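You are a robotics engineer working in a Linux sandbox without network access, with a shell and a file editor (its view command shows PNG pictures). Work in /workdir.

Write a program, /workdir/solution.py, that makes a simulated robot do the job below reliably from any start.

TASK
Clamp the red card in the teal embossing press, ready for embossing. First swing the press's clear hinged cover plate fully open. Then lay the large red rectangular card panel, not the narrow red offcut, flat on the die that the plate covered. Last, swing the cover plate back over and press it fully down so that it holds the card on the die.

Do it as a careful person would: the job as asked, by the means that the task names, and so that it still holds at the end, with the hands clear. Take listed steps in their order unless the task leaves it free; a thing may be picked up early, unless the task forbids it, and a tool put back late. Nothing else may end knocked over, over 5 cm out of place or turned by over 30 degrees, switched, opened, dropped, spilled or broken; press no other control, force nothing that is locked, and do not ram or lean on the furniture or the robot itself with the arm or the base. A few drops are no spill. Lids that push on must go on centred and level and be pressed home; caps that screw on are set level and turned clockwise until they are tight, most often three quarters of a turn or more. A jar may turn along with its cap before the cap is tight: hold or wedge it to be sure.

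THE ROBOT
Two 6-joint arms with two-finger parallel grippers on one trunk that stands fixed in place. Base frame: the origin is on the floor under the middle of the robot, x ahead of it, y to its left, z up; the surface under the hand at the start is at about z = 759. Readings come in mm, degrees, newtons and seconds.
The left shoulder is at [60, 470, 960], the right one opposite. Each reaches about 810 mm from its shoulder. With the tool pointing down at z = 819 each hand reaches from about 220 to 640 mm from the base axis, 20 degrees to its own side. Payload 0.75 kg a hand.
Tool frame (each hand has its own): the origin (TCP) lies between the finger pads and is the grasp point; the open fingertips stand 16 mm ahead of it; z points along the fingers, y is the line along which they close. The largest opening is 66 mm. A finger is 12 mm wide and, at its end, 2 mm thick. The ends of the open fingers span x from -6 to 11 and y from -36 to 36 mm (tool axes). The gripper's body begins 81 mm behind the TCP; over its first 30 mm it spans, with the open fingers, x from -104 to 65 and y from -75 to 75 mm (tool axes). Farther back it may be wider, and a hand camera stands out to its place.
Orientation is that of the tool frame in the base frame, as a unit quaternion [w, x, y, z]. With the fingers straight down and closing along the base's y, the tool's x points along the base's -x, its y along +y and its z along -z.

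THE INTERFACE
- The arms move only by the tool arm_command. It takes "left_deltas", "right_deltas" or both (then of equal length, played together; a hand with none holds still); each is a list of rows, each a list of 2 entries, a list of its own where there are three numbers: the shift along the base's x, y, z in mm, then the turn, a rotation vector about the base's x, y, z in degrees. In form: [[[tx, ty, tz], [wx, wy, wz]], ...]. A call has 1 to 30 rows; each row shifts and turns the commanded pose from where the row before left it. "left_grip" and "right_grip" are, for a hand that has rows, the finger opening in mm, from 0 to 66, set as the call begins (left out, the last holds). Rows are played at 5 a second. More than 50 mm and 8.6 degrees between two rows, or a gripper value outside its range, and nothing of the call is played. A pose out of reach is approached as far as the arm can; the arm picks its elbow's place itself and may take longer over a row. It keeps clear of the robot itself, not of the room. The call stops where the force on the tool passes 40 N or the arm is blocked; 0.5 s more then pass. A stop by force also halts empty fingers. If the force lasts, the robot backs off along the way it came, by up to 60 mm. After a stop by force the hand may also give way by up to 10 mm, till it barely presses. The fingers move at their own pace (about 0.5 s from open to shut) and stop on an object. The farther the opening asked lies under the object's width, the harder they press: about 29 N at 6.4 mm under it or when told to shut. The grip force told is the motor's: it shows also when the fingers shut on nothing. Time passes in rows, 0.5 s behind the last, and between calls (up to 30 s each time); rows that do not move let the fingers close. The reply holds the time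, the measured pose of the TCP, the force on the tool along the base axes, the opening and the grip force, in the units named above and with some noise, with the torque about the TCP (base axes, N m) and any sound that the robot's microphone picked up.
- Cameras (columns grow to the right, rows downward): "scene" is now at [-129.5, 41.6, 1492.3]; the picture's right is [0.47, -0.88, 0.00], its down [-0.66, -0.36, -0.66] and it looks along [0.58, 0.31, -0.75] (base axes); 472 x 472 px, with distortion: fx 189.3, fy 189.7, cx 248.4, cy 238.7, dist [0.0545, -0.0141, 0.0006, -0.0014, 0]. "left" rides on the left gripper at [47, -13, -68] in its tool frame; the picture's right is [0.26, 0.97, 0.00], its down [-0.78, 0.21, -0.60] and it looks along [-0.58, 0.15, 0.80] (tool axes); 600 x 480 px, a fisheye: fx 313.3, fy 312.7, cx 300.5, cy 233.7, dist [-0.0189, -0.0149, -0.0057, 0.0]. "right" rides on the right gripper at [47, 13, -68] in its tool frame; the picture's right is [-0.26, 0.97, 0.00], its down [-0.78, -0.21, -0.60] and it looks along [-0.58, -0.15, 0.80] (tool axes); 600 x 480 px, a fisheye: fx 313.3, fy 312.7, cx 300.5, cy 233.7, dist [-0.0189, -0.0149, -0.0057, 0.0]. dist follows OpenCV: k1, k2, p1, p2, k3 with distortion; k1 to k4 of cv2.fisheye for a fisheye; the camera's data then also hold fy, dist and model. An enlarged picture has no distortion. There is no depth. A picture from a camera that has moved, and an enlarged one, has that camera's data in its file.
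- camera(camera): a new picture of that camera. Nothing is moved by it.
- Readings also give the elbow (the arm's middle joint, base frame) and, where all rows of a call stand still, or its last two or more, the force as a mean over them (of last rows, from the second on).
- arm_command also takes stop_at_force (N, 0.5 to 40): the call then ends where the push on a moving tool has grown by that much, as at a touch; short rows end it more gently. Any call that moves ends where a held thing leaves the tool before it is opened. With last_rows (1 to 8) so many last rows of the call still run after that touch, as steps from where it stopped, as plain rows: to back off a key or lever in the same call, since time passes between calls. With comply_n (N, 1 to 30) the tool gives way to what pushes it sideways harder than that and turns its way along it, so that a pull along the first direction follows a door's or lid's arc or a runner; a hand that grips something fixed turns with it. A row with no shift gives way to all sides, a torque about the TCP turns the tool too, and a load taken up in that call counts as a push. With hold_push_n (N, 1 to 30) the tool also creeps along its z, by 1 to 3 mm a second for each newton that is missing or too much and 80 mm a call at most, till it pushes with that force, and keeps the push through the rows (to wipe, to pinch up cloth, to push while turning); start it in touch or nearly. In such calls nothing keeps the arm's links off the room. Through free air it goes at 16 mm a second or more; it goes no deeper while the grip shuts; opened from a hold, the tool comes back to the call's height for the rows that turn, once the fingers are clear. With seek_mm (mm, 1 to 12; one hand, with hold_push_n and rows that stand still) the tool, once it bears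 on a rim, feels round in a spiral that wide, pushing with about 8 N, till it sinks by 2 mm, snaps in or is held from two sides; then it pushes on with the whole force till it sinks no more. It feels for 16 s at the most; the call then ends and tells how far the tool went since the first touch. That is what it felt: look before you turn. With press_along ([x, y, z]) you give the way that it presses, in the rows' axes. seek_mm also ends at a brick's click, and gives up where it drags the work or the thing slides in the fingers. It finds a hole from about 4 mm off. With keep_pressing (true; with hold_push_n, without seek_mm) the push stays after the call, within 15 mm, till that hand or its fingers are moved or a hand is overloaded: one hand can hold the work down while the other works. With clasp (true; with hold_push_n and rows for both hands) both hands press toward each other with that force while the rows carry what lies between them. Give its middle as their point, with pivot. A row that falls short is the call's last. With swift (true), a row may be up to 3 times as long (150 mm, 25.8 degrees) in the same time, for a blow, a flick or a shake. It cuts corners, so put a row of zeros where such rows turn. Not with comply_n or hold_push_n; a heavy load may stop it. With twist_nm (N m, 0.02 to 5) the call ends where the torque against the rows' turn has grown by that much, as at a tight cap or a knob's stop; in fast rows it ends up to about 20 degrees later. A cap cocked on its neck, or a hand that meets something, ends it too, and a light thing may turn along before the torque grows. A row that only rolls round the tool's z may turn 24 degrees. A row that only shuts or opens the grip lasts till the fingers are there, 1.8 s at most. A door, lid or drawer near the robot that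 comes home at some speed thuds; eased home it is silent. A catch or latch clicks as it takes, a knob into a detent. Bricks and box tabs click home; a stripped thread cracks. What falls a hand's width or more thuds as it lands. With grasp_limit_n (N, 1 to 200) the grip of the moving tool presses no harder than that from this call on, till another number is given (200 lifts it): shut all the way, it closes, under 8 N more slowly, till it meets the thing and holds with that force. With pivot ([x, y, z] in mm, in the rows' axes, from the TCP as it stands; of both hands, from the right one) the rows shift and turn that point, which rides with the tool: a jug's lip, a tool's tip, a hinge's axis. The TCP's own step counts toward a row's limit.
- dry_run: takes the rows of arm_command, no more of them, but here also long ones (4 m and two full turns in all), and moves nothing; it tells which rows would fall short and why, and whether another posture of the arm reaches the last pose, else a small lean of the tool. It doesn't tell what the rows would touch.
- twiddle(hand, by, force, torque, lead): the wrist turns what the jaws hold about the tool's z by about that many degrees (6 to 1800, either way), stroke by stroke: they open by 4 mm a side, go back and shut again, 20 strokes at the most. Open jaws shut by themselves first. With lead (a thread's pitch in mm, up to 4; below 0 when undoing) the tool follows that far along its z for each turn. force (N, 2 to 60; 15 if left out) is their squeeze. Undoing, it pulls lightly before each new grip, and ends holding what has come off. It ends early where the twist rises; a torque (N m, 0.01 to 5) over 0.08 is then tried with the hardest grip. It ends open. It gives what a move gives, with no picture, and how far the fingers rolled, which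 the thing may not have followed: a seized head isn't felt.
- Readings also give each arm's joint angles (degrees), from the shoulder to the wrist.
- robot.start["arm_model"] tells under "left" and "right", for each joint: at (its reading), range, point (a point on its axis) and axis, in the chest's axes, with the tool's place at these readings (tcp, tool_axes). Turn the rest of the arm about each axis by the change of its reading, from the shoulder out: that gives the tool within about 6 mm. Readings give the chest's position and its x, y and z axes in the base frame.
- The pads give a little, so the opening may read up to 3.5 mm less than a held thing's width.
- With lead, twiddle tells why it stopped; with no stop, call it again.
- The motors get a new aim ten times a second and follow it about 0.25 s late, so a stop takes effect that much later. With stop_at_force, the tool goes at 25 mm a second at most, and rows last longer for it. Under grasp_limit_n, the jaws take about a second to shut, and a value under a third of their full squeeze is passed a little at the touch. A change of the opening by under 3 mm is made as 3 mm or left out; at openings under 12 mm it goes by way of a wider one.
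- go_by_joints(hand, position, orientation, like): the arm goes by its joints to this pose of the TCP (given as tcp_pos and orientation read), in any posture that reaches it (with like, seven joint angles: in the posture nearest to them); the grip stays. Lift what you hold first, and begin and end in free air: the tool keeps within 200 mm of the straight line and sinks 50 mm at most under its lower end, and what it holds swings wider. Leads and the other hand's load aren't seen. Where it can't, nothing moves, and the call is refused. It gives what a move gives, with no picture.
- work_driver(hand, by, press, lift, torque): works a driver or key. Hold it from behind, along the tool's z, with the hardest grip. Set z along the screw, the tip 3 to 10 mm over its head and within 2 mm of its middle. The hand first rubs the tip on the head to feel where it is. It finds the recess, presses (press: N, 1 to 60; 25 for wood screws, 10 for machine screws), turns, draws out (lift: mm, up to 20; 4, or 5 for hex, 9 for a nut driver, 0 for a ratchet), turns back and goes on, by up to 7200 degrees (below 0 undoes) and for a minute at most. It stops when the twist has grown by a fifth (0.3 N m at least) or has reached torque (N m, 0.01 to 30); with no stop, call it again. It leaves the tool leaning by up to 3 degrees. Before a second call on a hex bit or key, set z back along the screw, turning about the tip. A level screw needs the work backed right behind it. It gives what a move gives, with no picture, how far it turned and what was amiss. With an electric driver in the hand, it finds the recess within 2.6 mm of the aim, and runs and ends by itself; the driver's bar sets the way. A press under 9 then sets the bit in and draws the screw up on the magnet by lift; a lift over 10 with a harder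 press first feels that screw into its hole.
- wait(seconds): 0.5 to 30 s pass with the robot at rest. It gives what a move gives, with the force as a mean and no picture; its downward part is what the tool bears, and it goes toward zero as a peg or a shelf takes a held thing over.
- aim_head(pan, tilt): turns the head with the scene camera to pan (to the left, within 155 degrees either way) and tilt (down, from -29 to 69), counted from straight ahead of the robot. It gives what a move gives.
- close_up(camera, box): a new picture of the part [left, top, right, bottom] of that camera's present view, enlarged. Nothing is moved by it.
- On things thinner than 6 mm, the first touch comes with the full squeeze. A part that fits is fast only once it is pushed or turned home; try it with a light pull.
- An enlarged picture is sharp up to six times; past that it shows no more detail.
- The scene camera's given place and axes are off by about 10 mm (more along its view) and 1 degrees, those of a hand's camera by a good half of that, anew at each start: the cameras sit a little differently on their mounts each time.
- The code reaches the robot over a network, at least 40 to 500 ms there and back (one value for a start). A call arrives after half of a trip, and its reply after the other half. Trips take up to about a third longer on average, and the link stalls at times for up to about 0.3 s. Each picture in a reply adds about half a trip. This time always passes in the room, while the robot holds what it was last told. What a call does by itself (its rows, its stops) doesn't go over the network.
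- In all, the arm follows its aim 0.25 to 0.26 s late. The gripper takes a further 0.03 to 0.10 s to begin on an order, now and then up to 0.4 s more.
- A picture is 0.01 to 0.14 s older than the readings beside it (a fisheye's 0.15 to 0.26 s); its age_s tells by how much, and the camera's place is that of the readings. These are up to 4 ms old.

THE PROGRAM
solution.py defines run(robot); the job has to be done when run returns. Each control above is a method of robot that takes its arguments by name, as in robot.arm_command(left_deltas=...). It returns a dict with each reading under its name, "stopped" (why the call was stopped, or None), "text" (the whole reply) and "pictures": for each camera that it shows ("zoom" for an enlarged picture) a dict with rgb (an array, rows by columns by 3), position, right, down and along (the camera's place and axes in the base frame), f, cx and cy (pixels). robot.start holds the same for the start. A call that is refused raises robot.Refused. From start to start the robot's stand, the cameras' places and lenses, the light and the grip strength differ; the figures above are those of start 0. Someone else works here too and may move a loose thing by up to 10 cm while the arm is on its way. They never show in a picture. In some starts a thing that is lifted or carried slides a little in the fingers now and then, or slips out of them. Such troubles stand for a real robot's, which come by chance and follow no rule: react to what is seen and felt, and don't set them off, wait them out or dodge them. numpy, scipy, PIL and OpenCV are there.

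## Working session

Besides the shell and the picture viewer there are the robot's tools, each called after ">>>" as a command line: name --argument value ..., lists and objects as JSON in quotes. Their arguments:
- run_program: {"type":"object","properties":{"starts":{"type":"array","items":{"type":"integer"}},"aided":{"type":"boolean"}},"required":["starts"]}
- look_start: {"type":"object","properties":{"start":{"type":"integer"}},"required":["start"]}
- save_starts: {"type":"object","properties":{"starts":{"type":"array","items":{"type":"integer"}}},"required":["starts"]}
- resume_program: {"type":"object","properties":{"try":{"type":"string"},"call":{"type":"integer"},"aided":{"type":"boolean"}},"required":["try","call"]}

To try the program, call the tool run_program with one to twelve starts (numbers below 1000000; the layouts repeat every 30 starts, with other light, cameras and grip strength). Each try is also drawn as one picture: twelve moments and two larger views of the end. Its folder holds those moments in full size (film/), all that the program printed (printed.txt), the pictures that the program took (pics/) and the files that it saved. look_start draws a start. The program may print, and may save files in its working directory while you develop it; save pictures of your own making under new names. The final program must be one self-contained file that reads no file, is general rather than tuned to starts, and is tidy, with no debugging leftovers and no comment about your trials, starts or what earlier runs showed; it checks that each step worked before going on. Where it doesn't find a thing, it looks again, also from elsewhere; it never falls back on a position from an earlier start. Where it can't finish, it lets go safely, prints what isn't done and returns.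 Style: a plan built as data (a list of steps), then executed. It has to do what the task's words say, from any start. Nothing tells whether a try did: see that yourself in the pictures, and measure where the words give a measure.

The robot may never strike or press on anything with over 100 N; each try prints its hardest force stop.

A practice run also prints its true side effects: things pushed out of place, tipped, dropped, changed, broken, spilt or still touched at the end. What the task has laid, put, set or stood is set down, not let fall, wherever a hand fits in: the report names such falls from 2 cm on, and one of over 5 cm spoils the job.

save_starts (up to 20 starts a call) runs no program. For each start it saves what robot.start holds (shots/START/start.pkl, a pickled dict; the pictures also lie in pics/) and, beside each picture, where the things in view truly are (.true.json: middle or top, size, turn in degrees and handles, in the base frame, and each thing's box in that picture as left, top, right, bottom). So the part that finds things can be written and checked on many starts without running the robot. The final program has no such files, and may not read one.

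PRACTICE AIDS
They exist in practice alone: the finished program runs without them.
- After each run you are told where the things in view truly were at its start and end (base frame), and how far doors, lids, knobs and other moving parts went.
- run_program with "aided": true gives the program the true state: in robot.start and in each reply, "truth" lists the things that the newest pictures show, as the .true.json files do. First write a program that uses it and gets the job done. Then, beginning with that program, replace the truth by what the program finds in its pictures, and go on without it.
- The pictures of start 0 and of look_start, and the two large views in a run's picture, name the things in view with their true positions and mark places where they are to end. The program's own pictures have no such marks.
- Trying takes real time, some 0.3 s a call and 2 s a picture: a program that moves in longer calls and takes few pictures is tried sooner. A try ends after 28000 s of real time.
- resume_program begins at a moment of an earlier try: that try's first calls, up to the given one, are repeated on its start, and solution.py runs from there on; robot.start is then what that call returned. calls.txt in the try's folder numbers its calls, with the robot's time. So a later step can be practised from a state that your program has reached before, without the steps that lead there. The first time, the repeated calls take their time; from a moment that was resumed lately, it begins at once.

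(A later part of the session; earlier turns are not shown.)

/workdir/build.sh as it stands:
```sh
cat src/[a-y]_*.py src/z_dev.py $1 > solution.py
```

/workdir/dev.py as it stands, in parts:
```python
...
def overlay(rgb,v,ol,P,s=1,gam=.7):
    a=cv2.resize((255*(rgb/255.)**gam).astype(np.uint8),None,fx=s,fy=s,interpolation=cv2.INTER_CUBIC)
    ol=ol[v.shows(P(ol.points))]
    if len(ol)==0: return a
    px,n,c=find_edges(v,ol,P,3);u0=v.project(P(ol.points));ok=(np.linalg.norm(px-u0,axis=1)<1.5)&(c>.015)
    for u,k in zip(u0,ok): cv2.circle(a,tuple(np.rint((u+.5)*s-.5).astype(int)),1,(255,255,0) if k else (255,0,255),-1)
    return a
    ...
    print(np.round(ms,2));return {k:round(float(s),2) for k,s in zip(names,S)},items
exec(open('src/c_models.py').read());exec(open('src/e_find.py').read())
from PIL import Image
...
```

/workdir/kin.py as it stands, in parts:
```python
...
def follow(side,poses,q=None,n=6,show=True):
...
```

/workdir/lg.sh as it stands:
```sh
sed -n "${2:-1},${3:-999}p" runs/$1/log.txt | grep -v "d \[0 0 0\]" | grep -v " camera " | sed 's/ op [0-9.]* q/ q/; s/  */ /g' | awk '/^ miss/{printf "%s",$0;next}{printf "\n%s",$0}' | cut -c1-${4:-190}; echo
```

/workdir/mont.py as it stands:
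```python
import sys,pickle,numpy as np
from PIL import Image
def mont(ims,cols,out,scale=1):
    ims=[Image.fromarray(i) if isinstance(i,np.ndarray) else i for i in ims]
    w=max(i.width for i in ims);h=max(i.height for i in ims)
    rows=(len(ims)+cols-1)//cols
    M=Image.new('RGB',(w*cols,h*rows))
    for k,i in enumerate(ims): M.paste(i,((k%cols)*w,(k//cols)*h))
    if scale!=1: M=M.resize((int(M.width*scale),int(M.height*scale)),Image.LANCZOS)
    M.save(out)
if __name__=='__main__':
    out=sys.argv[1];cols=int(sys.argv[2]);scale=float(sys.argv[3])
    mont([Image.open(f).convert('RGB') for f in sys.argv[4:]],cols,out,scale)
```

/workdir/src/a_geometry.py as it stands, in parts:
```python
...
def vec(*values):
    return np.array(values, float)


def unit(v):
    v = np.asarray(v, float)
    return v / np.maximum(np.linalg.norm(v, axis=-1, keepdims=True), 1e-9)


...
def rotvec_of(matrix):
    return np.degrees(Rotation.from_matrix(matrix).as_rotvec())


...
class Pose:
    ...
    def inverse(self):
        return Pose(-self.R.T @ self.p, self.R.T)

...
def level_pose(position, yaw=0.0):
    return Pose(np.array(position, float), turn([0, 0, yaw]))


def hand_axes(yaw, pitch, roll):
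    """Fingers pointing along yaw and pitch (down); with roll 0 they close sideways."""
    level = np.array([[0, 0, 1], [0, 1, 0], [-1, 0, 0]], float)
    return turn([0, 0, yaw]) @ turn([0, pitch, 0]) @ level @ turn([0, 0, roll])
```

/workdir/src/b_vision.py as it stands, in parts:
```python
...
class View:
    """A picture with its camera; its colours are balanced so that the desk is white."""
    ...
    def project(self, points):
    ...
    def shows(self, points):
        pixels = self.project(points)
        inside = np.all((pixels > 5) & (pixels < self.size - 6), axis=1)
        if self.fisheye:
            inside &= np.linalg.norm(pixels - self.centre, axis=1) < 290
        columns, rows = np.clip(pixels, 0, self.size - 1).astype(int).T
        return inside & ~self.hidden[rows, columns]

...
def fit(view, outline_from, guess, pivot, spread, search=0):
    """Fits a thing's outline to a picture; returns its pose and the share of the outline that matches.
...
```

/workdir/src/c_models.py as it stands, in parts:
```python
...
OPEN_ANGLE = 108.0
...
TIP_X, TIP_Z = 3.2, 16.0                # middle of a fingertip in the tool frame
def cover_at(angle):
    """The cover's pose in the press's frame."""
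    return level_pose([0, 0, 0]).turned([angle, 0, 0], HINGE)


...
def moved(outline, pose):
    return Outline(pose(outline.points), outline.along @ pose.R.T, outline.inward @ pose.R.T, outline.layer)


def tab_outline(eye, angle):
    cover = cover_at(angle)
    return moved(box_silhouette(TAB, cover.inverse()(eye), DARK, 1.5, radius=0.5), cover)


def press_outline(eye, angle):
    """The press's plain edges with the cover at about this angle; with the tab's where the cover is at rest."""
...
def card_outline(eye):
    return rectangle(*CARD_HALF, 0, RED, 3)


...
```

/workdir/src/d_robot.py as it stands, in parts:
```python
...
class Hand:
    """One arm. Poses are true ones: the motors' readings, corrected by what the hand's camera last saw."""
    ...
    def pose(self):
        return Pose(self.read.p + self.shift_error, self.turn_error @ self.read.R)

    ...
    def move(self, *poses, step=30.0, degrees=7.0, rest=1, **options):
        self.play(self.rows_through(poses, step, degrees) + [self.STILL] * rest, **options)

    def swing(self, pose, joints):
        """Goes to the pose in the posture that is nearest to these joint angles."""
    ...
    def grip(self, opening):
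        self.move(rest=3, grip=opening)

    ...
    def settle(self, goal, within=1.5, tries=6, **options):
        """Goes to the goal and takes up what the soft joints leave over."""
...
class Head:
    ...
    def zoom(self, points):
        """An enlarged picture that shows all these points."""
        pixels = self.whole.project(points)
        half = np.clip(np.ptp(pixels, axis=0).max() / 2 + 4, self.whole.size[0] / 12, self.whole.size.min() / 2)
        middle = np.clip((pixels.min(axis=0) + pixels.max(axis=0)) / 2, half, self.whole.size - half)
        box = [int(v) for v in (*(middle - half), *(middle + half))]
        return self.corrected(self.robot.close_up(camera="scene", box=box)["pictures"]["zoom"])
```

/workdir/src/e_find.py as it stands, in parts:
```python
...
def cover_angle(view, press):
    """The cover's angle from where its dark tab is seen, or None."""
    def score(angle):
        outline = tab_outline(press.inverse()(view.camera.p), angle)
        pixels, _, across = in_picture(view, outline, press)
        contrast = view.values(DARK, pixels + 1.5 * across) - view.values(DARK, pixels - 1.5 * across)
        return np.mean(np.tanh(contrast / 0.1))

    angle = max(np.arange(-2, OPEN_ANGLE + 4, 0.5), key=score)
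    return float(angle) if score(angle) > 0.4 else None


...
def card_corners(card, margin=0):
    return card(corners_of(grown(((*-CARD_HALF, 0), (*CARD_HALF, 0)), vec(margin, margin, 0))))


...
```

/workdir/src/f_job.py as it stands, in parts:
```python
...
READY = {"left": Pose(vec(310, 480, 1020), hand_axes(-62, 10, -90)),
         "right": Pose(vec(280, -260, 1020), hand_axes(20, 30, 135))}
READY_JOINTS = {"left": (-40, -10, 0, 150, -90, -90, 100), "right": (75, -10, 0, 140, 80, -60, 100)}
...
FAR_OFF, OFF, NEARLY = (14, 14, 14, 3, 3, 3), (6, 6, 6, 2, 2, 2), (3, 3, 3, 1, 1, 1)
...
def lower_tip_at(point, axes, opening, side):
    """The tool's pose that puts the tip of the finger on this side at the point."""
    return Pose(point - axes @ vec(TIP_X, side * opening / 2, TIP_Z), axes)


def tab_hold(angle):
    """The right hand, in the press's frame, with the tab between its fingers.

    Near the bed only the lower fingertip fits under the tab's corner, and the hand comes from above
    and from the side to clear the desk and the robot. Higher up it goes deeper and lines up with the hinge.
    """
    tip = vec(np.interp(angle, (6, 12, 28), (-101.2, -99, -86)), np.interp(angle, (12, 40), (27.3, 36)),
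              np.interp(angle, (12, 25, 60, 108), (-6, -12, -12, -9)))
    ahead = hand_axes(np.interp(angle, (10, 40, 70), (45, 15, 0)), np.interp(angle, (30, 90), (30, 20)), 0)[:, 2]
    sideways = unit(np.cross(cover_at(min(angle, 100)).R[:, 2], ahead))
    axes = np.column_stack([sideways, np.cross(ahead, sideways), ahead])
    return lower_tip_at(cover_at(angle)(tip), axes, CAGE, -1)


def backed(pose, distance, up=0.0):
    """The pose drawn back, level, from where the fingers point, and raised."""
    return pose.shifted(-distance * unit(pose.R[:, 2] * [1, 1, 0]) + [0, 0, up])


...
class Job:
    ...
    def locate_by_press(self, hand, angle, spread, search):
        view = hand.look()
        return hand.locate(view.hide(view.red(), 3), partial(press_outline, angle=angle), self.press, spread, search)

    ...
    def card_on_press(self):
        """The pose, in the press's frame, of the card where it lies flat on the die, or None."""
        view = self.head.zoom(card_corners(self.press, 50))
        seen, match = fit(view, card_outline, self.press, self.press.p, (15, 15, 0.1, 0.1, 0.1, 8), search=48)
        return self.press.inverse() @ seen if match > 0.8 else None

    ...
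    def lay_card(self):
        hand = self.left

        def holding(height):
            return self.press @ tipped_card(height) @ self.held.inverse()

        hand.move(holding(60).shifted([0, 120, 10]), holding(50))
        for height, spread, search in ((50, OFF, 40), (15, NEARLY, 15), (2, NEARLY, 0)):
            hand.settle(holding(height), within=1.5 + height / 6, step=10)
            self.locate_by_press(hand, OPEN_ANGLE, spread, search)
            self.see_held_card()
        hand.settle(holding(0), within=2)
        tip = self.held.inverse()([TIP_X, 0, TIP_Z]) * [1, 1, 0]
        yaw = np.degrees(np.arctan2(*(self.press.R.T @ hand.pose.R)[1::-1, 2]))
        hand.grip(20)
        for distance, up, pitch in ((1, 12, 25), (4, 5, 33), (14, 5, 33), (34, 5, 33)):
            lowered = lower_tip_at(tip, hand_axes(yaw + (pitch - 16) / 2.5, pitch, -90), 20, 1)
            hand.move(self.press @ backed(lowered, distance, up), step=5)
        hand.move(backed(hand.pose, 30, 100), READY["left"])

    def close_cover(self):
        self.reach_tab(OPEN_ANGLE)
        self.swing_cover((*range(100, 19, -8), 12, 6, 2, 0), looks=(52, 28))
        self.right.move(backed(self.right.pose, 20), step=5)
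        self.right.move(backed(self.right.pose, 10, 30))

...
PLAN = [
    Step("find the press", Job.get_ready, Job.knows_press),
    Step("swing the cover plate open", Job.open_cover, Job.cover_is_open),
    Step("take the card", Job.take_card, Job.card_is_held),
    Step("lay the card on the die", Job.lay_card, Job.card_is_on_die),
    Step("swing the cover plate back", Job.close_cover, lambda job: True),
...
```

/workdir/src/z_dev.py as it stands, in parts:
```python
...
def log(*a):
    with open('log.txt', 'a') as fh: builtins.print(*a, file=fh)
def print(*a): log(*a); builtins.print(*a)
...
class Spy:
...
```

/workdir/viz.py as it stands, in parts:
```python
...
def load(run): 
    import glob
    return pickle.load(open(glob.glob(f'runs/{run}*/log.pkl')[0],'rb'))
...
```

```bash
cd /workdir && cat > e7.py <<'EOF'
def run(robot):
    L,R=Hand(robot,'left'),Hand(robot,'right')
    def dry(h,poses):
        rows=[];last=h.read
        for P in poses:
            rows.append([(P.p-last.p).tolist(),rotvec_of(P.R@last.R.T).tolist()]);last=P
        r=robot.dry_run(**{h.side+'_deltas':rows});return [l for l in r['text'].split('\n') if l and ':' in l[:60] and not l.split(':')[0] in robot.start or 'reach' in l or 'short' in l][:3]
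    tip=L.read([TIP_X,0,TIP_Z]);tip[2]=802;y0=70 if tip[1]>50 else -30
    for yaw in(-35,-45,-55,-65):
        log('left',yaw,str(dry(L,[lower_tip_at(tip,hand_axes(yaw,p,-90),30,1) for p in (25,30,35,40,45,50,55,60,65,70,75,80)]))[:600])
    press=level_pose([405,y0,799])
    for yaw,pitch in((0,20),(0,25),(0,30),(0,35),(0,40),(0,50)):
        ahead=hand_axes(yaw,pitch,0)[:,2];s=unit(np.cross(cover_at(100).R[:,2],ahead));ax=np.column_stack([s,np.cross(ahead,s),ahead])
        h=press@lower_tip_at(cover_at(108)(vec(-86,36,-9)),ax,26,-1)
        log('right',pitch,h.p,str(dry(R,[backed(h,50,70)]+[backed(h,40,-d) for d in range(0,71,10)]))[:500])
EOF
sh build.sh e7.py
```

```text
(no output)
```

>>> resume_program --try "013_start1" --call 84 --aided true

```text
start 1: the program ran to its end; ended at 149 s after 10 calls; force stops 0; side effects: panel red is still touched; panel red doesn't lie flat; picture: runs/014_start1/film.png
truly, at the start (base frame, mm): press cover plate middle [403.0, -29.0, 801.0], turned to -0.0 degrees (shut 0.0, open 108.0); card panel middle [400.0, 250.0, 857.0], turned -90.0 degrees; die of the embossing press top [405.0, -30.0, 799.0], turned -90.0 degrees; floating hinge of the press cover middle [405.0, -94.0, 801.0], slid to -0.3 (shut 0.0, open 1.0); press bed middle [405.0, -28.0, 794.0], slid to 0.0 (shut 0.0, open 250.0); pen pot middle [400.0, 250.0, 808.0], turned -90.0 degrees; roller bearings middle [530.0, -30.0, 823.0], slid to -0.0 (shut 0.0, open 3.0); press roller middle [530.0, -30.0, 820.0], turned to -0.0 degrees (shut 0.0, open 360.0); embossing press middle [530.0, -30.0, 815.0], turned -90.0 degrees; press crank middle [530.0, 97.0, 809.0], turned to 0.0 degrees (shut 0.0, open 1800.0); gift tag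 middle [676.0, 174.0, 769.0], turned -124.0 degrees
truly, at the end (base frame, mm): press cover plate middle [403.0, -114.0, 863.0], turned to 108.0 degrees (shut 0.0, open 108.0); card panel middle [405.0, -32.0, 823.0], turned -91.0 degrees; die of the embossing press top [405.0, -30.0, 799.0], turned -90.0 degrees; press bed middle [405.0, -28.0, 794.0], slid to 0.0 (shut 0.0, open 250.0); floating hinge of the press cover middle [405.0, -94.0, 801.0], slid to -0.6 (shut 0.0, open 1.0); roller bearings middle [530.0, -30.0, 823.0], slid to -0.0 (shut 0.0, open 3.0); press roller middle [530.0, -30.0, 820.0], turned to 0.0 degrees (shut 0.0, open 360.0); embossing press middle [530.0, -30.0, 815.0], turned -90.0 degrees; press crank middle [530.0, 97.0, 809.0], turned to 0.1 degrees (shut 0.0, open 1800.0); pen pot middle [400.0, 250.0, 808.0], turned -90.0 degrees; gift tag middle [676.0, 174.0, 769.0], turned -124.0 degrees; cover of the winter card middle [648.0, 330.0, 763.0], turned to -0.0 degrees (shut 0.0, open 170.0); winter card middle [648.0, 330.0, 762.0], turned -90.0 degrees
truly, parts that move: press cover plate turns from 0 (shut) to 108 (open) degrees: -0 at the start, -0 to 108 on the way, 108 at the end; floating hinge of the press cover slides from 0 (shut) to 1 (open) mm: -0.3 at the start, -0.6 to 1.2 on the way, -0.6 at the end; press bed slides from 0 (shut) to 250 (open) mm: 0 at the start, 0 to 0 on the way, 0 at the end; roller bearings slides from 0 (shut) to 3 (open) mm: -0 at the start, -0 to -0 on the way, -0 at the end; press roller turns from 0 (shut) to 360 (open) degrees: -0 at the start, -0 to -0 on the way, 0 at the end; press crank turns from 0 (shut) to 1800 (open) degrees: 0 at the start, 0 to 0.1 on the way, 0.1 at the end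; cover of the winter card turns from 0 (shut) to 170 (open) degrees: -0 at the start, -0 to -0 on the way, -0 at the end
```

```bash
cd /workdir && cat runs/014_start1/log.txt
```

```text
left -35 ['every row is in reach']
left -45 ['every row is in reach']
left -55 ["left hand would fall short: row 6, 7, 8, 9, 10, 11, 12 (row 6: the arm can't take that pose from this posture; short by 2.0 mm and 5.0 degrees; another posture of the arm reaches the last pose)"]
left -65 ['left hand would fall short: row 6, 7, 8, 9, 10, 11, 12 (row 6: joint 6 at its end (1 is at the shoulder); short by 2.0 mm and 4.0 degrees; another posture of the arm reaches the last pose)']
right 20 [ 302.2 -125.8  901.3] ["right hand would fall short: row 3, 4, 5, 6, 7, 8, 9 (row 3: the arm would meet the robot's body; short by 11.0 mm and 0.0 degrees; no clear posture reaches the last pose from here; it does with the tool turned by [2.0, 30.0, 5.0] degrees about the base axes)"]
right 25 [ 302.3 -125.8  902.9] ["right hand would fall short: row 4, 5, 6, 7, 8, 9 (row 4: the arm would meet the robot's body; short by 6.0 mm and 0.0 degrees; no clear posture reaches the last pose from here; it does with the tool turned by [2.0, 30.0, 4.0] degrees about the base axes)"]
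right 30 [ 302.6 -125.9  904.4] ["right hand would fall short: row 6, 7, 8, 9 (row 6: the arm would meet the robot's body; short by 12.0 mm and 0.0 degrees; no clear posture reaches the last pose from here; it does with the tool turned by [-9.0, 24.0, -15.0] degrees about the base axes)"]
right 35 [ 303.  -125.9  905.9] ["right hand would fall short: row 7, 8, 9 (row 7: the arm would meet the robot's body; short by 9.0 mm and 0.0 degrees; no clear posture reaches the last pose from here; it does with the tool turned by [-5.0, 12.0, -7.0] degrees about the base axes)"]
right 40 [ 303.6 -125.9  907.3] ["right hand would fall short: row 8, 9 (row 8: the arm would meet the robot's body; short by 5.0 mm and 0.0 degrees; no clear posture reaches the last pose from here; it does with the tool turned by [-6.0, 12.0, -7.0] degrees about the base axes)"]
right 50 [ 305.2 -126.   910.1] ['every row is in reach']
```

```bash
cd /workdir && python3 - <<'EOF'
import re
s=open('src/f_job.py').read()
s=s.replace("np.interp(angle, (30, 90), (30, 20)), 0)[:, 2]","np.interp(angle, (30, 90), (30, 35)), 0)[:, 2]")
a=s.index("        tip = self.held.inverse()([TIP_X, 0, TIP_Z])");b=s.index("    def close_cover")
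s=s[:a]+'''        self.release_card()

    def release_card(self):
        """Lowers the card's edge on one finger, then draws that finger out, so steep that the card stays behind."""
        hand, seat = self.left, vec(TIP_X, 0, TIP_Z - 20)
        rim = self.held.inverse()(seat) * [1, 1, 0]
        yaw = np.degrees(np.arctan2(*(self.press.R.T @ hand.pose.R)[1::-1, 2]))

        def under_rim(height, axes):
            return self.press @ Pose(rim + [0, 0, height] - axes @ (seat + [0, 15, 0]), axes)

        hand.grip(30)
        SEE(self)
        steep = under_rim(19, hand_axes(-44, 48, -90))
        hand.move(under_rim(24, hand_axes((yaw - 44) / 2, 32, -90)), step=5)
        SEE(self)
        hand.settle(steep, within=2, step=5)
        SEE(self)
        for distance in (10, 20, 30):
            hand.move(backed(steep, distance), step=5)
            SEE(self)
        hand.move(backed(hand.pose, 30, 100), READY["left"])

    def slide_card(self, card, goal):
        """Slides the card where it lies on the die, with two fingertips pressed on it."""
        hand, axes = self.left, hand_axes(-48, 65, 0)
        touch = Pose(vec(-15, 15, 1) - axes @ vec(8, 0, TIP_Z), axes)
        start, end = self.press @ card @ touch, self.press @ goal @ touch
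        hand.swing(backed(start, 40, 170), (45, 20, 0, 80, 0, 40, 0))
        for up, spread, search in ((70, FAR_OFF, 66), (15, OFF, 30)):
            hand.settle(backed(start, 0, up), within=1.5 + up / 6, grip=44)
            self.locate_by_press(hand, OPEN_ANGLE, spread, search)
        hand.settle(backed(start, 0, 2), within=2.5, step=6)
        pressing = dict(hold_push_n=3, press_along=[0, 0, -1])
        hand.move(rest=10, **pressing)
        SEE(self)
        hand.move(end @ start.inverse() @ hand.pose, step=2, degrees=1, rest=3, **pressing)
        SEE(self)
        hand.move(backed(hand.pose, 0, 50), step=10)
        hand.move(backed(hand.pose, 120, 120))

'''+s[b:]
open('src/f_job.py','w').write(s)
s=open('src/e_find.py').read()
s=s.replace('''    angle = max(np.arange(-2, OPEN_ANGLE + 4, 0.5), key=score)
    return float(angle) if score(angle) > 0.4 else None
''','''    angle = max([*np.arange(-2, 20, 0.5), *np.arange(OPEN_ANGLE - 10, OPEN_ANGLE + 4, 0.5)], key=score)
    return float(angle) if score(angle) > 0.4 else None
''').replace('"""The cover\'s angle from where its dark tab is seen, or None."""','"""The cover\'s angle, near one of the two places where it rests, from its dark tab; or None."""')
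open('src/e_find.py','w').write(s)
EOF
cat > e8.py <<'EOF'
def SEE(job): job.head.zoom(card_corners(job.press, 50))
def run(robot):
    job=Job(Spy(robot))
    for step in PLAN[:4]:
        step.act(job); print(step.name, step.check(job), job.angle)
    for goal in (level_pose([-14,10,0],8),level_pose([0,0,0])):
        card=job.card_on_press(); log('CARD',card.p,card.yaw)
        job.slide_card(card,goal)
    card=job.card_on_press(); log('CARD',card.p,card.yaw)
    job.left.swing(READY['left'],READY_JOINTS['left'])
    for step in PLAN[4:]:
        step.act(job); print(step.name, step.check(job), job.angle)
EOF
sh build.sh e8.py; cat > /tmp/k.py <<'EOF'
exec(open('kin.py').read().split("if __name__")[0])
from dataclasses import dataclass
exec(open('src/f_job.py').read().split('# ---------------------------------------------------------------- the job')[0])
for y0 in (-30,70):
    P=level_pose([405,y0,799])
    q=np.array([74,42,0,97,61,-27,49.])
    follow('right',[(str(a),P@tab_hold(a)) for a in (0,12,28,44,60,76,92,108)],q)
    follow('left',[('drag',P@Pose(vec(-15,15,16),hand_axes(-48,65,0)))],np.array([45,20,0,80,0,40,0.]))
EOF
python3 /tmp/k.py 2>&1 | tail -30 || true; cp /tmp/k.py k2.py; python3 k2.py
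```

```text
  0        [ 71.  34. 118.  40. -36.  70.] err 0 min|j6| 28 wrist [ 178. -133.  912.]
  12       [ 71.  31. 118.  45. -35.  76.] err 0 min|j6| 35 wrist [ 177. -130.  931.]
  28       [ 75.  31. 111.  77. -41.  79.] err 0 min|j6| 36 wrist [161. -93. 950.]
  44       [ 78.  30. 105.  98. -52.  87.] err 0 min|j6| 43 wrist [144. -64. 977.]
  60       [ 79.  28. 104. 107. -58.  98.] err 0 min|j6| 53 wrist [140. -60. 999.]
  76       [ 79.  25. 106. 112. -61. 109.] err 0 min|j6| 59 wrist [ 139.  -70. 1015.]
  92       [ 78.  20. 112. 111. -59. 123.] err 0 min|j6| 59 wrist [ 140.  -97. 1023.]
  108      [ 77.  16. 119. 109. -58. 133.] err 0 min|j6| 58 wrist [ 139. -126. 1021.]
  drag     [57. 41. 78. -7. 36. 14.] err 0 min|j6| 35 wrist [333.  48. 996.]
  0        [ 75.  44.  94.  63. -29.  46.] err 0 min|j6| 27 wrist [178. -33. 912.]
  12       [ 75.  42.  94.  69. -29.  52.] err 0 min|j6| 29 wrist [177. -30. 931.]
  28       [ 78.  44.  84.  95. -43.  58.] err 0 min|j6| 32 wrist [161.   7. 950.]
  44       [ 80.  45.  76. 109. -57.  70.] err 0 min|j6| 45 wrist [144.  36. 977.]
  60       [ 81.  44.  74. 115. -65.  84.] err 0 min|j6| 58 wrist [140.  40. 999.]
  76       [ 81.  40.  77. 118. -68.  97.] err 0 min|j6| 65 wrist [ 139.   30. 1015.]
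  92       [ 80.  35.  85. 118. -66. 113.] err 0 min|j6| 66 wrist [ 140.    3. 1023.]
  108      [ 80.  30.  94. 116. -64. 123.] err 0 min|j6| 64 wrist [ 139.  -26. 1021.]
  drag     [ 50.  29. 102.  -2.  24.   3.] err 0 min|j6| 24 wrist [333. 148. 996.]
  0        [ 71.  34. 118.  40. -36.  70.] err 0 min|j6| 28 wrist [ 178. -133.  912.]
  12       [ 71.  31. 118.  45. -35.  76.] err 0 min|j6| 35 wrist [ 177. -130.  931.]
  28       [ 75.  31. 111.  77. -41.  79.] err 0 min|j6| 36 wrist [161. -93. 950.]
  44       [ 78.  30. 105.  98. -52.  87.] err 0 min|j6| 43 wrist [144. -64. 977.]
  60       [ 79.  28. 104. 107. -58.  98.] err 0 min|j6| 53 wrist [140. -60. 999.]
  76       [ 79.  25. 106. 112. -61. 109.] err 0 min|j6| 59 wrist [ 139.  -70. 1015.]
  92       [ 78.  20. 112. 111. -59. 123.] err 0 min|j6| 59 wrist [ 140.  -97. 1023.]
  108      [ 77.  16. 119. 109. -58. 133.] err 0 min|j6| 58 wrist [ 139. -126. 1021.]
  drag     [57. 41. 78. -7. 36. 14.] err 0 min|j6| 35 wrist [333.  48. 996.]
  0        [ 75.  44.  94.  63. -29.  46.] err 0 min|j6| 27 wrist [178. -33. 912.]
  12       [ 75.  42.  94.  69. -29.  52.] err 0 min|j6| 29 wrist [177. -30. 931.]
  28       [ 78.  44.  84.  95. -43.  58.] err 0 min|j6| 32 wrist [161.   7. 950.]
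  44       [ 80.  45.  76. 109. -57.  70.] err 0 min|j6| 45 wrist [144.  36. 977.]
  60       [ 81.  44.  74. 115. -65.  84.] err 0 min|j6| 58 wrist [140.  40. 999.]
  76       [ 81.  40.  77. 118. -68.  97.] err 0 min|j6| 65 wrist [ 139.   30. 1015.]
  92       [ 80.  35.  85. 118. -66. 113.] err 0 min|j6| 66 wrist [ 140.    3. 1023.]
  108      [ 80.  30.  94. 116. -64. 123.] err 0 min|j6| 64 wrist [ 139.  -26. 1021.]
  drag     [ 50.  29. 102.  -2.  24.   3.] err 0 min|j6| 24 wrist [333. 148. 996.]
```

>>> run_program --starts '[0,1,2]' --aided true

```text
start 0: the program ran to its end; ended at 236 s after 173 calls; force stops 0; side effects: none; picture: runs/015_start0/film.png
truly, at the start (base frame, mm): press cover plate middle [403.0, 71.0, 801.0], turned to -0.0 degrees (shut 0.0, open 108.0); card panel middle [400.0, 350.0, 857.0], turned -90.0 degrees; die of the embossing press top [405.0, 70.0, 799.0], turned -90.0 degrees; floating hinge of the press cover middle [405.0, 6.0, 801.0], slid to -0.3 (shut 0.0, open 1.0); press bed middle [405.0, 72.0, 794.0], slid to 0.0 (shut 0.0, open 250.0); roller bearings middle [530.0, 70.0, 823.0], slid to -0.0 (shut 0.0, open 3.0); press roller middle [530.0, 70.0, 820.0], turned to -0.0 degrees (shut 0.0, open 360.0); embossing press middle [530.0, 70.0, 815.0], turned -90.0 degrees; pen pot middle [400.0, 350.0, 808.0], turned -90.0 degrees; press crank middle [530.0, 196.0, 809.0], turned to 0.0 degrees (shut 0.0, open 1800.0)
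truly, at the end (base frame, mm): press cover plate middle [403.0, 71.0, 802.0], turned to 0.0 degrees (shut 0.0, open 108.0); card panel middle [408.0, 69.0, 799.0], turned -90.0 degrees; die of the embossing press top [405.0, 70.0, 799.0], turned -90.0 degrees; pen pot middle [400.0, 350.0, 808.0], turned -90.0 degrees; floating hinge of the press cover middle [405.0, 6.0, 802.0], slid to 0.1 (shut 0.0, open 1.0); press bed middle [405.0, 72.0, 794.0], slid to 0.0 (shut 0.0, open 250.0); paper sheet middle [581.0, 705.0, 761.0], its own corners [[560.0, 832.0, 759.0], [457.0, 738.0, 759.0], [602.0, 578.0, 762.0], [705.0, 672.0, 762.0]], 100% lying open; cover of the winter card middle [648.0, 430.0, 763.0], turned to -0.0 degrees (shut 0.0, open 170.0); winter card middle [648.0, 430.0, 762.0], turned -90.0 degrees; press crank middle [530.0, 196.0, 809.0], turned to 0.1 degrees (shut 0.0, open 1800.0); paper sheet middle [584.0, 710.0, 761.0], its own corners [[560.0, 836.0, 759.0], [459.0, 740.0, 759.0], [607.0, 583.0, 762.0], [709.0, 679.0, 762.0]], 100% lying open; roller bearings middle [530.0, 70.0, 823.0], slid to -0.0 (shut 0.0, open 3.0)
truly, parts that move: press cover plate turns from 0 (shut) to 108 (open) degrees: -0 at the start, -0 to 108 on the way, 0 at the end; floating hinge of the press cover slides from 0 (shut) to 1 (open) mm: -0.3 at the start, -0.6 to 1.2 on the way, 0.1 at the end; press bed slides from 0 (shut) to 250 (open) mm: 0 at the start, 0 to 0 on the way, 0 at the end; roller bearings slides from 0 (shut) to 3 (open) mm: -0 at the start, -0 to -0 on the way, -0 at the end; press roller turns from 0 (shut) to 360 (open) degrees: -0 at the start, -0 to -0 on the way, 0 at the end; press crank turns from 0 (shut) to 1800 (open) degrees: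 0 at the start, 0 to 0.1 on the way, 0.1 at the end; cover of the winter card turns from 0 (shut) to 170 (open) degrees: -0 at the start, -0 to -0 on the way, -0 at the end
find the press True -1.0
swing the cover plate open True 108.0
take the card True 108.0
lay the card on the die True 108.0
swing the cover plate back True 108.0
press the cover plate down True -1.0

start 1: the program ran to its end; ended at 296 s after 165 calls; force stops 0; side effects: none; picture: runs/015_start1/film.png
truly, at the start (base frame, mm): press cover plate middle [403.0, -29.0, 801.0], turned to -0.0 degrees (shut 0.0, open 108.0); card panel middle [400.0, 250.0, 857.0], turned -90.0 degrees; die of the embossing press top [405.0, -30.0, 799.0], turned -90.0 degrees; floating hinge of the press cover middle [405.0, -94.0, 801.0], slid to -0.3 (shut 0.0, open 1.0); press bed middle [405.0, -28.0, 794.0], slid to 0.0 (shut 0.0, open 250.0); pen pot middle [400.0, 250.0, 808.0], turned -90.0 degrees; roller bearings middle [530.0, -30.0, 823.0], slid to -0.0 (shut 0.0, open 3.0); press roller middle [530.0, -30.0, 820.0], turned to -0.0 degrees (shut 0.0, open 360.0); embossing press middle [530.0, -30.0, 815.0], turned -90.0 degrees; press crank middle [530.0, 97.0, 809.0], turned to 0.0 degrees (shut 0.0, open 1800.0); gift tag middle [676.0, 174.0, 769.0], turned -124.0 degrees
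truly, at the end (base frame, mm): press cover plate middle [403.0, -29.0, 802.0], turned to 0.0 degrees (shut 0.0, open 108.0); card panel middle [405.0, -33.0, 799.0], turned -90.0 degrees; die of the embossing press top [405.0, -30.0, 799.0], turned -90.0 degrees; pen pot middle [400.0, 250.0, 808.0], turned -90.0 degrees; floating hinge of the press cover middle [405.0, -94.0, 802.0], slid to 0.1 (shut 0.0, open 1.0); press bed middle [405.0, -28.0, 794.0], slid to 0.0 (shut 0.0, open 250.0); paper sheet middle [581.0, 605.0, 761.0], its own corners [[560.0, 732.0, 759.0], [456.0, 638.0, 759.0], [602.0, 478.0, 762.0], [705.0, 572.0, 762.0]], 100% lying open; paper sheet middle [584.0, 610.0, 761.0], its own corners [[560.0, 736.0, 759.0], [459.0, 640.0, 759.0], [607.0, 483.0, 762.0], [708.0, 579.0, 762.0]], 100% lying open; roller bearings middle [530.0, -30.0, 823.0], slid to -0.0 (shut 0.0, open 3.0); press roller middle [530.0, -30.0, 820.0], turned to 0.0 degrees (shut 0.0, open 360.0); embossing press middle [530.0, -30.0, 815.0], turned -90.0 degrees
truly, parts that move: press cover plate turns from 0 (shut) to 108 (open) degrees: -0 at the start, -0 to 108 on the way, 0 at the end; floating hinge of the press cover slides from 0 (shut) to 1 (open) mm: -0.3 at the start, -0.6 to 1.2 on the way, 0.1 at the end; press bed slides from 0 (shut) to 250 (open) mm: 0 at the start, 0 to 0 on the way, 0 at the end; roller bearings slides from 0 (shut) to 3 (open) mm: -0 at the start, -0 to -0 on the way, -0 at the end; press roller turns from 0 (shut) to 360 (open) degrees: -0 at the start, -0 to -0 on the way, 0 at the end; press crank turns from 0 (shut) to 1800 (open) degrees: 0 at the start, 0 to 0.1 on the way, 0.1 at the end; cover of the winter card turns from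 0 (shut) to 170 (open) degrees: -0 at the start, -0 to -0 on the way, -0 at the end
find the press True -1.0
swing the cover plate open True 108.0
take the card True 108.0
lay the card on the die True 108.0
swing the cover plate back True 108.0
press the cover plate down True -1.0

start 2: the program crashed; ended at 178 s after 143 calls; force stops 0; side effects: none; picture: runs/015_start2/film.png
truly, at the start (base frame, mm): press cover plate middle [403.0, 21.0, 801.0], turned to -0.0 degrees (shut 0.0, open 108.0); card panel middle [400.0, 300.0, 857.0], turned -90.0 degrees; die of the embossing press top [405.0, 20.0, 799.0], turned -90.0 degrees; floating hinge of the press cover middle [405.0, -44.0, 801.0], slid to -0.3 (shut 0.0, open 1.0); pen pot middle [400.0, 300.0, 808.0], turned -90.0 degrees; press bed middle [405.0, 22.0, 794.0], slid to 0.0 (shut 0.0, open 250.0); press crank middle [530.0, 147.0, 809.0], turned to 0.0 degrees (shut 0.0, open 1800.0); roller bearings middle [530.0, 20.0, 823.0], slid to -0.0 (shut 0.0, open 3.0); press roller middle [530.0, 20.0, 820.0], turned to -0.0 degrees (shut 0.0, open 360.0); embossing press middle [530.0, 20.0, 815.0], turned -90.0 degrees; gift tag middle [676.0, 224.0, 769.0], turned -124.0 degrees; cover of the winter card middle [648.0, 380.0, 763.0], turned to -0.0 degrees (shut 0.0, open 170.0)
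truly, at the end (base frame, mm): press cover plate middle [403.0, -64.0, 863.0], turned to 108.0 degrees (shut 0.0, open 108.0); card panel middle [405.0, 18.0, 799.0], turned -90.0 degrees; die of the embossing press top [405.0, 20.0, 799.0], turned -90.0 degrees; floating hinge of the press cover middle [405.0, -44.0, 801.0], slid to -0.6 (shut 0.0, open 1.0); press bed middle [405.0, 22.0, 794.0], slid to 0.0 (shut 0.0, open 250.0); pen pot middle [400.0, 300.0, 808.0], turned -90.0 degrees; roller bearings middle [530.0, 20.0, 823.0], slid to -0.0 (shut 0.0, open 3.0); press roller middle [530.0, 20.0, 820.0], turned to 0.0 degrees (shut 0.0, open 360.0); embossing press middle [530.0, 20.0, 815.0], turned -90.0 degrees; press crank middle [530.0, 147.0, 809.0], turned to 0.0 degrees (shut 0.0, open 1800.0); paper sheet middle [581.0, 655.0, 761.0], its own corners [[560.0, 782.0, 759.0], [456.0, 688.0, 759.0], [602.0, 528.0, 762.0], [705.0, 622.0, 762.0]], 100% lying open; paper sheet middle [584.0, 660.0, 761.0], its own corners [[560.0, 786.0, 759.0], [459.0, 690.0, 759.0], [607.0, 533.0, 762.0], [708.0, 629.0, 762.0]], 100% lying open; cover of the winter card middle [648.0, 380.0, 763.0], turned to -0.0 degrees (shut 0.0, open 170.0); winter card middle [648.0, 380.0, 762.0], turned -90.0 degrees; gift tag middle [696.0, 535.0, 771.0], turned -76.0 degrees
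truly, parts that move: press cover plate turns from 0 (shut) to 108 (open) degrees: -0 at the start, -0 to 108 on the way, 108 at the end; floating hinge of the press cover slides from 0 (shut) to 1 (open) mm: -0.3 at the start, -0.6 to 1.2 on the way, -0.6 at the end; press bed slides from 0 (shut) to 250 (open) mm: 0 at the start, 0 to 0 on the way, 0 at the end; press crank turns from 0 (shut) to 1800 (open) degrees: 0 at the start, 0 to 0.1 on the way, 0 at the end; roller bearings slides from 0 (shut) to 3 (open) mm: -0 at the start, -0 to -0 on the way, -0 at the end; press roller turns from 0 (shut) to 360 (open) degrees: -0 at the start, -0 to -0 on the way, 0 at the end; cover of the winter card turns from 0 (shut) to 170 (open) degrees: -0 at the start, -0 to -0 on the way, -0 at the end
find the press True -1.0
swing the cover plate open True 108.0
take the card True 108.0
lay the card on the die True 108.0
Traceback (most recent call last):
  File "solution.py", line 957, in run
    step.act(job); print(step.name, step.check(job), job.angle)
    ~~~~~~~~^^^^^
  File "solution.py", line 860, in close_cover
    self.reach_tab(OPEN_ANGLE)
    ~~~~~~~~~~~~~~^^^^^^^^^^^^
  File "solution.py", line 772, in reach_tab
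    raise Trouble("the right hand does not see the press")
<run_path>.Trouble: the right hand does not see the press
```

```bash
cd /workdir; for s in 0 1 2; do echo "== $s"; sed -n '/take the card True/,/swing the cover plate back/p' runs/015_start$s/log.txt | grep -E "close_up|CARD|lay the" | sed 's/close_up scene cover//; s/bed 0.0//' | cut -c1-90; done; sh lg.sh 015_start2 | tail -12
```

```text
== 0
  #71  108.0  card [404.0, 73.0, 867.0] -92.0 17
  #75  108.0  card [408.0, 67.0, 836.0] -91.0 16
  #79  108.0  card [406.0, 67.0, 825.0] -91.0 16
  #81  108.0  card [405.0, 68.0, 816.0] -90.0 12
  #83  108.0  card [405.0, 70.0, 809.0] -91.0 9
  #85  108.0  card [404.0, 66.0, 806.0] -88.0 7
  #87  108.0  card [402.0, 68.0, 803.0] -88.0 4
  #89  108.0  card [403.0, 67.0, 799.0] -88.0 0
  #91  108.0  card [403.0, 67.0, 799.0] -88.0 0
  #93  108.0  card [403.0, 67.0, 799.0] -88.0 0
lay the card on the die True 108.0
  #94  108.0  card [403.0, 67.0, 799.0] -88.0 0
CARD [-2.5 -3.3 -0. ] 1.7259214236858815
  #106  108.0  card [411.0, 69.0, 799.0] -90.0 0
  #108  108.0  card [409.0, 71.0, 799.0] -89.0 0
  #111  108.0  card [405.0, 75.0, 799.0] -90.0 0
CARD [-0.7  4.9 -0. ] 0.00395564150660525
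  #121  108.0  card [406.0, 73.0, 799.0] -90.0 0
  #123  108.0  card [408.0, 69.0, 799.0] -90.0 0
  #126  108.0  card [408.0, 69.0, 799.0] -90.0 0
CARD [ 2.5 -1.2 -0. ] 0.03399290339497887
== 1
  #68  108.0  card [414.0, -26.0, 862.0] -92.0 17
  #72  108.0  card [407.0, -34.0, 838.0] -91.0 16
  #76  108.0  card [407.0, -33.0, 823.0] -91.0 16
  #78  108.0  card [406.0, -32.0, 815.0] -91.0 11
  #80  108.0  card [407.0, -30.0, 809.0] -92.0 10
  #83  108.0  card [411.0, -34.0, 807.0] -91.0 9
  #85  108.0  card [410.0, -35.0, 799.0] -90.0 0
  #87  108.0  card [410.0, -35.0, 799.0] -90.0 0
  #89  108.0  card [410.0, -35.0, 799.0] -90.0 0
  #91  108.0  card [410.0, -35.0, 799.0] -90.0 0
lay the card on the die True 108.0
  #92  108.0  card [410.0, -35.0, 799.0] -90.0 0
CARD [ 5.4 -5.2  0. ] 0.055911386879026914
  #102  108.0  card [411.0, -35.0, 799.0] -90.0 0
  #104  108.0  card [402.0, -30.0, 799.0] -87.0 0
  #107  108.0  card [401.0, -28.0, 799.0] -89.0 0
CARD [-4.4  2.3 -0. ] 1.5203144607888246
  #117  108.0  card [402.0, -30.0, 799.0] -89.0 0
  #119  108.0  card [406.0, -33.0, 799.0] -90.0 0
  #122  108.0  card [405.0, -33.0, 799.0] -90.0 0
CARD [ 0.3 -3.  -0. ] 0.06961422263960255
== 2
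  #68  108.0  card [413.0, 24.0, 861.0] -91.0 18
  #72  108.0  card [406.0, 17.0, 837.0] -91.0 16
  #76  108.0  card [408.0, 19.0, 823.0] -91.0 16
  #79  108.0  card [407.0, 17.0, 813.0] -90.0 10
  #81  108.0  card [411.0, 17.0, 810.0] -92.0 12
  #84  108.0  card [414.0, 19.0, 807.0] -94.0 9
  #86  108.0  card [410.0, 15.0, 799.0] -90.0 0
  #88  108.0  card [410.0, 15.0, 799.0] -90.0 0
  #90  108.0  card [410.0, 15.0, 799.0] -90.0 0
  #92  108.0  card [410.0, 15.0, 799.0] -90.0 0
lay the card on the die True 108.0
  #93  108.0  card [410.0, 15.0, 799.0] -90.0 0
CARD [ 5. -5.  0.] -0.007454726299920593
  #109  108.0  card [400.0, 23.0, 799.0] -90.0 0
  #111  108.0 bed -0.0 card [399.0, 25.0, 799.0] -90.0 0
  #114  108.0  card [399.0, 25.0, 799.0] -90.0 0
CARD [-5.3  5.  -0. ] -0.0075107471372881
  #125  108.0 bed -0.0 card [401.0, 23.0, 799.0] -90.0 0
  #127  108.0  card [405.0, 17.0, 799.0] -90.0 0
  #130  108.0  card [405.0, 18.0, 799.0] -90.0 0
CARD [-0.  -2.5 -0. ] -0.010912769256921086
 fit29 card_outline 1.00 shift [ 0. -2.5 -0. ] turn [-0. -0. -0.] at [371.5 30.2 799. ] 0.3s
CARD [-0. -2.5 -0. ] -0.010912769256921086
 #132 t167.7 r d [-58.8 193. -54.6] p [252.9, -74.0, 967.2] F [0.6, -14.3, 0.0] q [ 86 15 105 119 -70 119]  miss [ 2.7 -3.4 -1.8] [-1.1 -0.2 -0.4]
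 fit30 press_outline 0.91 shift [15. 28.3 -1.9] turn [-3.5 -1.3 -1.3] at [392.5 46.6 794.6] 0.9s
 #135 t171.2 r d [ 18.8 33. -48.5] p [268.7, -42.3, 918.3] F [-3.6, -13.9, 2.6] q [ 84 27 98 117 -68 121]  miss [-0.8 -0.5 -0.2] [0.4 0.4 0.2]
 fit31 press_outline 0.71 shift [-11.7 5.6 4. ] turn [-4.9 -3.3 -1.2] at [368.8 24.5 803.8] 0.3s
 #138 t173.7 r d [ 0.3 5.1 -14. ] p [271.9, -36.1, 905.2] F [-0.1, -14.8, 3.5] q [ 85 33 94 114 -74 119]  miss [1. 0.6 1.6] [-0.2 -0.2 0.1]
 #139 t174.9 r d [-2.1 -3.4 -6.5] p [270.7, -36.2, 902.0] F [-0.1, -1.8, 4.7] q [ 85 33 94 115 -74 120]  miss [-0.2 0.5 -1.6] [-0.4 -0. 0. ]
 #140 t176.1 r d [ 0.3 1.3 15.6] p [270.3, -36.2, 900.2] F [1.2, 12.9, -5.0] q [ 85 33 94 115 -73 120]  miss [-0.6 0.5 -3.4] [-0.2 0.2 0.1]
 #141 t177.2 r d [ 0.9 -2. 4.3] p [270.4, -37.2, 902.5] F [2.3, 13.4, -6.5] q [ 85 33 94 115 -74 120]  miss [-0.5 -0.5 -1.1] [-0.2 -0. 0. ]
 fit32 press_outline 0.67 shift [-0.4 0.9 8.1] turn [-0.8 1.7 -1.5] at [370.2 28.7 801.7] 0.2s
```

```bash
cd /workdir && for s in 0 1; do sh lg.sh 015_start$s | grep -A40 "^CARD" | tail -42 | grep -E "fit" | tail -7; done; r=runs/015_start2; python3 mont.py /tmp/m.png 3 0.7 $r/fit30.jpg $r/fit31.jpg $r/fit32.jpg runs/015_start1/fit30.jpg runs/015_start1/fit31.jpg runs/015_start1/fit32.jpg
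```

```text
 fit31 press_outline 0.91 shift [-1.1 -0.2 0. ] turn [-0.2 -0.4 -0.6] at [404.3 44.7 799.7] 0.4s
 fit32 press_outline 0.86 shift [ 0.6 -0.4 -0.3] turn [ 0.3 0.2 -0. ] at [403.8 47.1 798.9] 0.3s
 fit33 press_outline 0.95 shift [-0.6 1.2 1.9] turn [-0.1 -0.4 0.2] at [403.4 48.4 801.4] 0.2s
 fit34 press_outline 0.94 shift [-0. -1.2 2.1] turn [-0.4 -0.1 -0.1] at [403.6 45.3 801.4] 0.2s
 fit35 press_outline 0.96 shift [ 2.4 -2. 0.9] turn [-1.1 0.5 -0.8] at [405.5 42.6 798.8] 0.4s
 fit36 press_outline 0.93 shift [ 0.1 -0. -0.2] turn [0.1 0.1 0. ] at [403.6 47. 798.8] 0.8s
 fit37 card_outline 1.00 shift [ 2.1 -1. -0. ] turn [-0. 0. 0.] at [405.6 45.9 799. ] 0.3s
 fit31 press_outline 0.97 shift [-0.1 5.2 4.7] turn [-1.1 0.3 -0.7] at [424.6 -4.4 801. ] 0.3s
 fit32 press_outline 0.88 shift [ 0.2 -0.3 2.8] turn [-0.5 0.5 0. ] at [423.3 -6.2 800. ] 0.3s
 fit33 press_outline 0.97 shift [ 3.8 -4. -4.3] turn [ 1.1 -0.7 0.8] at [428.7 -6.2 796. ] 0.2s
 fit34 press_outline 0.94 shift [1.1 0.3 0.7] turn [ 0.4 -0.7 -0.2] at [425.6 -4.9 800.6] 0.2s
 fit35 press_outline 0.93 shift [0. 0.2 1.6] turn [1.1 0. 0.3] at [424. -3.5 800.6] 0.3s
 fit36 press_outline 0.92 shift [-0.1 -0. -0. ] turn [0.3 0.3 0.1] at [424. -5.1 799. ] 0.7s
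 fit37 card_outline 0.85 shift [ 0.3 -2.9 0. ] turn [-0. -0. 0.1] at [424.3 -8. 799. ] 0.3s
```

View /tmp/m.png

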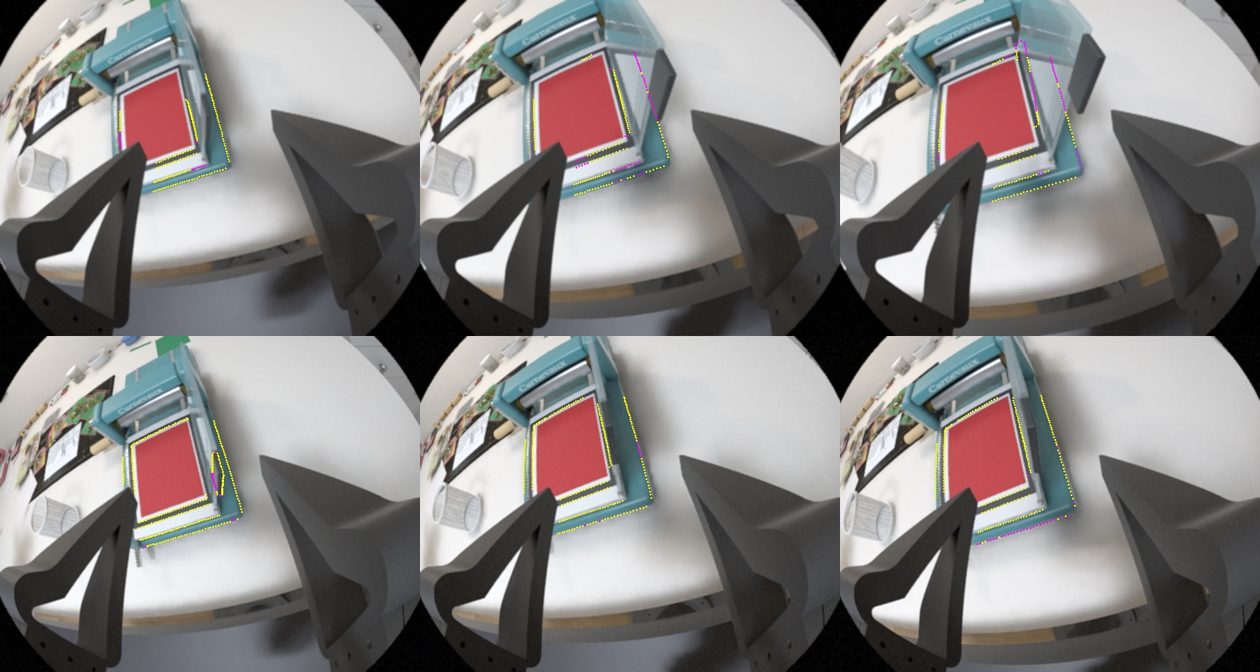

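```bash
cd /workdir && cat > refit.py <<'EOF'
from dev import *
def loadfit(f):
    d=pickle.load(open(f,'rb'));v=View.__new__(View)
    for k,x in d['v'].items(): setattr(v,k,x)
    v.camera=Pose(*d['cam']);v.rgb=d['rgb'].astype(np.float32)
    light,red=v.rgb.mean(axis=2),v.rgb[...,0]-v.rgb[...,1];v.layers=[-light,light,1.5*red,-2.5*red]
    return v,d
def draw(v,fn,P):
    a=(255*np.clip(v.rgb/1.15,0,1)**.7).astype(np.uint8);a[v.hidden]=a[v.hidden]//2+[0,0,100]
    return overlay(a,v,fn(P.inverse()(v.camera.p)),P,1,1)
if __name__=='__main__':
    ims=[]
    for f in ('runs/015_start2/fit30.pkl','runs/015_start2/fit31.pkl','runs/015_start1/fit31.pkl'):
        v,d=loadfit(f);fn=partial(press_outline,**d['kw']);P=Pose(*d['got'][:2])
        ims.append(draw(v,fn,P));t=tab_outline(P.inverse()(v.camera.p),108);print(len(t),v.shows(P(t.points)).sum(),v.project(P(t.points)).mean(0),d['kw'])
    cv2.imwrite('/tmp/m.png',np.hstack(ims)[::1,::1,::-1][:360])
EOF
python3 refit.py
```

```text
78 40 [271.21 174.06] {'angle': 108.0}
78 40 [282.77 148.93] {'angle': 108.0}
78 38 [258.31 143.8 ] {'angle': 108.0}
```

```bash
cd /workdir && cat > /tmp/t1.py <<'EOF'
from refit import *
ims=[]
for run,ic,ks in (('015_start0',29,(30,)),('015_start1',29,(30,)),('015_start2',29,(30,)),('013_start0',22,(23,)),('013_start1',22,(23,))):
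    _,dc=loadfit(f'runs/{run}/fit{ic}.pkl');assert dc['fn']=='card_outline';card=Pose(*dc['guess']).inverse()@Pose(*dc['got'][:2])
    for k in ks:
        v,d=loadfit(f'runs/{run}/fit{k}.pkl');G=Pose(*d['guess'])
        v.hidden=v.hidden&~(cv2.dilate(v.red().astype(np.uint8),np.ones((9,9)))>0)
        fn=lambda eye:press_outline(eye,108)+moved(card_outline(eye),card)
        for sp,se in(((14,14,14,3,3,3),66),((6,6,6,2,2,2),30),((3,3,3,1,1,1),30)):
            P,q=fit(v,fn,G,d['pivot'],sp,se);print(run,k,'%.2f'%q,P(G.inverse()(d['pivot']))-d['pivot'],rotvec_of(P.R@G.R.T))
        ims.append(draw(v,fn,P)[:330,100:400])
cv2.imwrite('/tmp/m.png',np.hstack(ims)[...,::-1])
EOF
cp /tmp/t1.py t1.py; python3 t1.py
```

```text
015_start0 30 0.98 [-2.75  3.26 -5.27] [1.48 0.25 1.19]
015_start0 30 0.98 [-2.69  3.21 -5.14] [1.48 0.28 1.19]
015_start0 30 0.98 [-2.19  2.82 -4.1 ] [1.51 0.51 1.24]
015_start1 30 0.96 [-4.67 -1.29 -4.47] [-0.62  1.03 -0.15]
015_start1 30 0.96 [-4.66 -1.3  -4.41] [-0.62  1.04 -0.16]
015_start1 30 0.95 [-4.56 -1.36 -4.24] [-0.62  1.07 -0.14]
015_start2 30 0.93 [6.12 5.55 5.05] [ 1.99 -2.25 -0.59]
015_start2 30 0.94 [6.09 5.57 5.02] [ 1.99 -2.26 -0.59]
015_start2 30 0.94 [6.08 5.57 4.98] [ 1.98 -2.27 -0.58]
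013_start0 23 0.80 [-1.35  0.9  -6.36] [0.6  0.43 0.67]
013_start0 23 0.80 [-1.36  0.9  -6.34] [0.6  0.43 0.67]
013_start0 23 0.80 [-1.37  0.87 -6.22] [0.6  0.45 0.66]
013_start1 23 0.91 [-4.16 -1.97 -4.42] [-0.88  0.76 -0.96]
013_start1 23 0.91 [-4.14 -1.97 -4.38] [-0.88  0.77 -0.95]
013_start1 23 0.91 [-4.11 -1.98 -4.27] [-0.89  0.79 -0.95]
```

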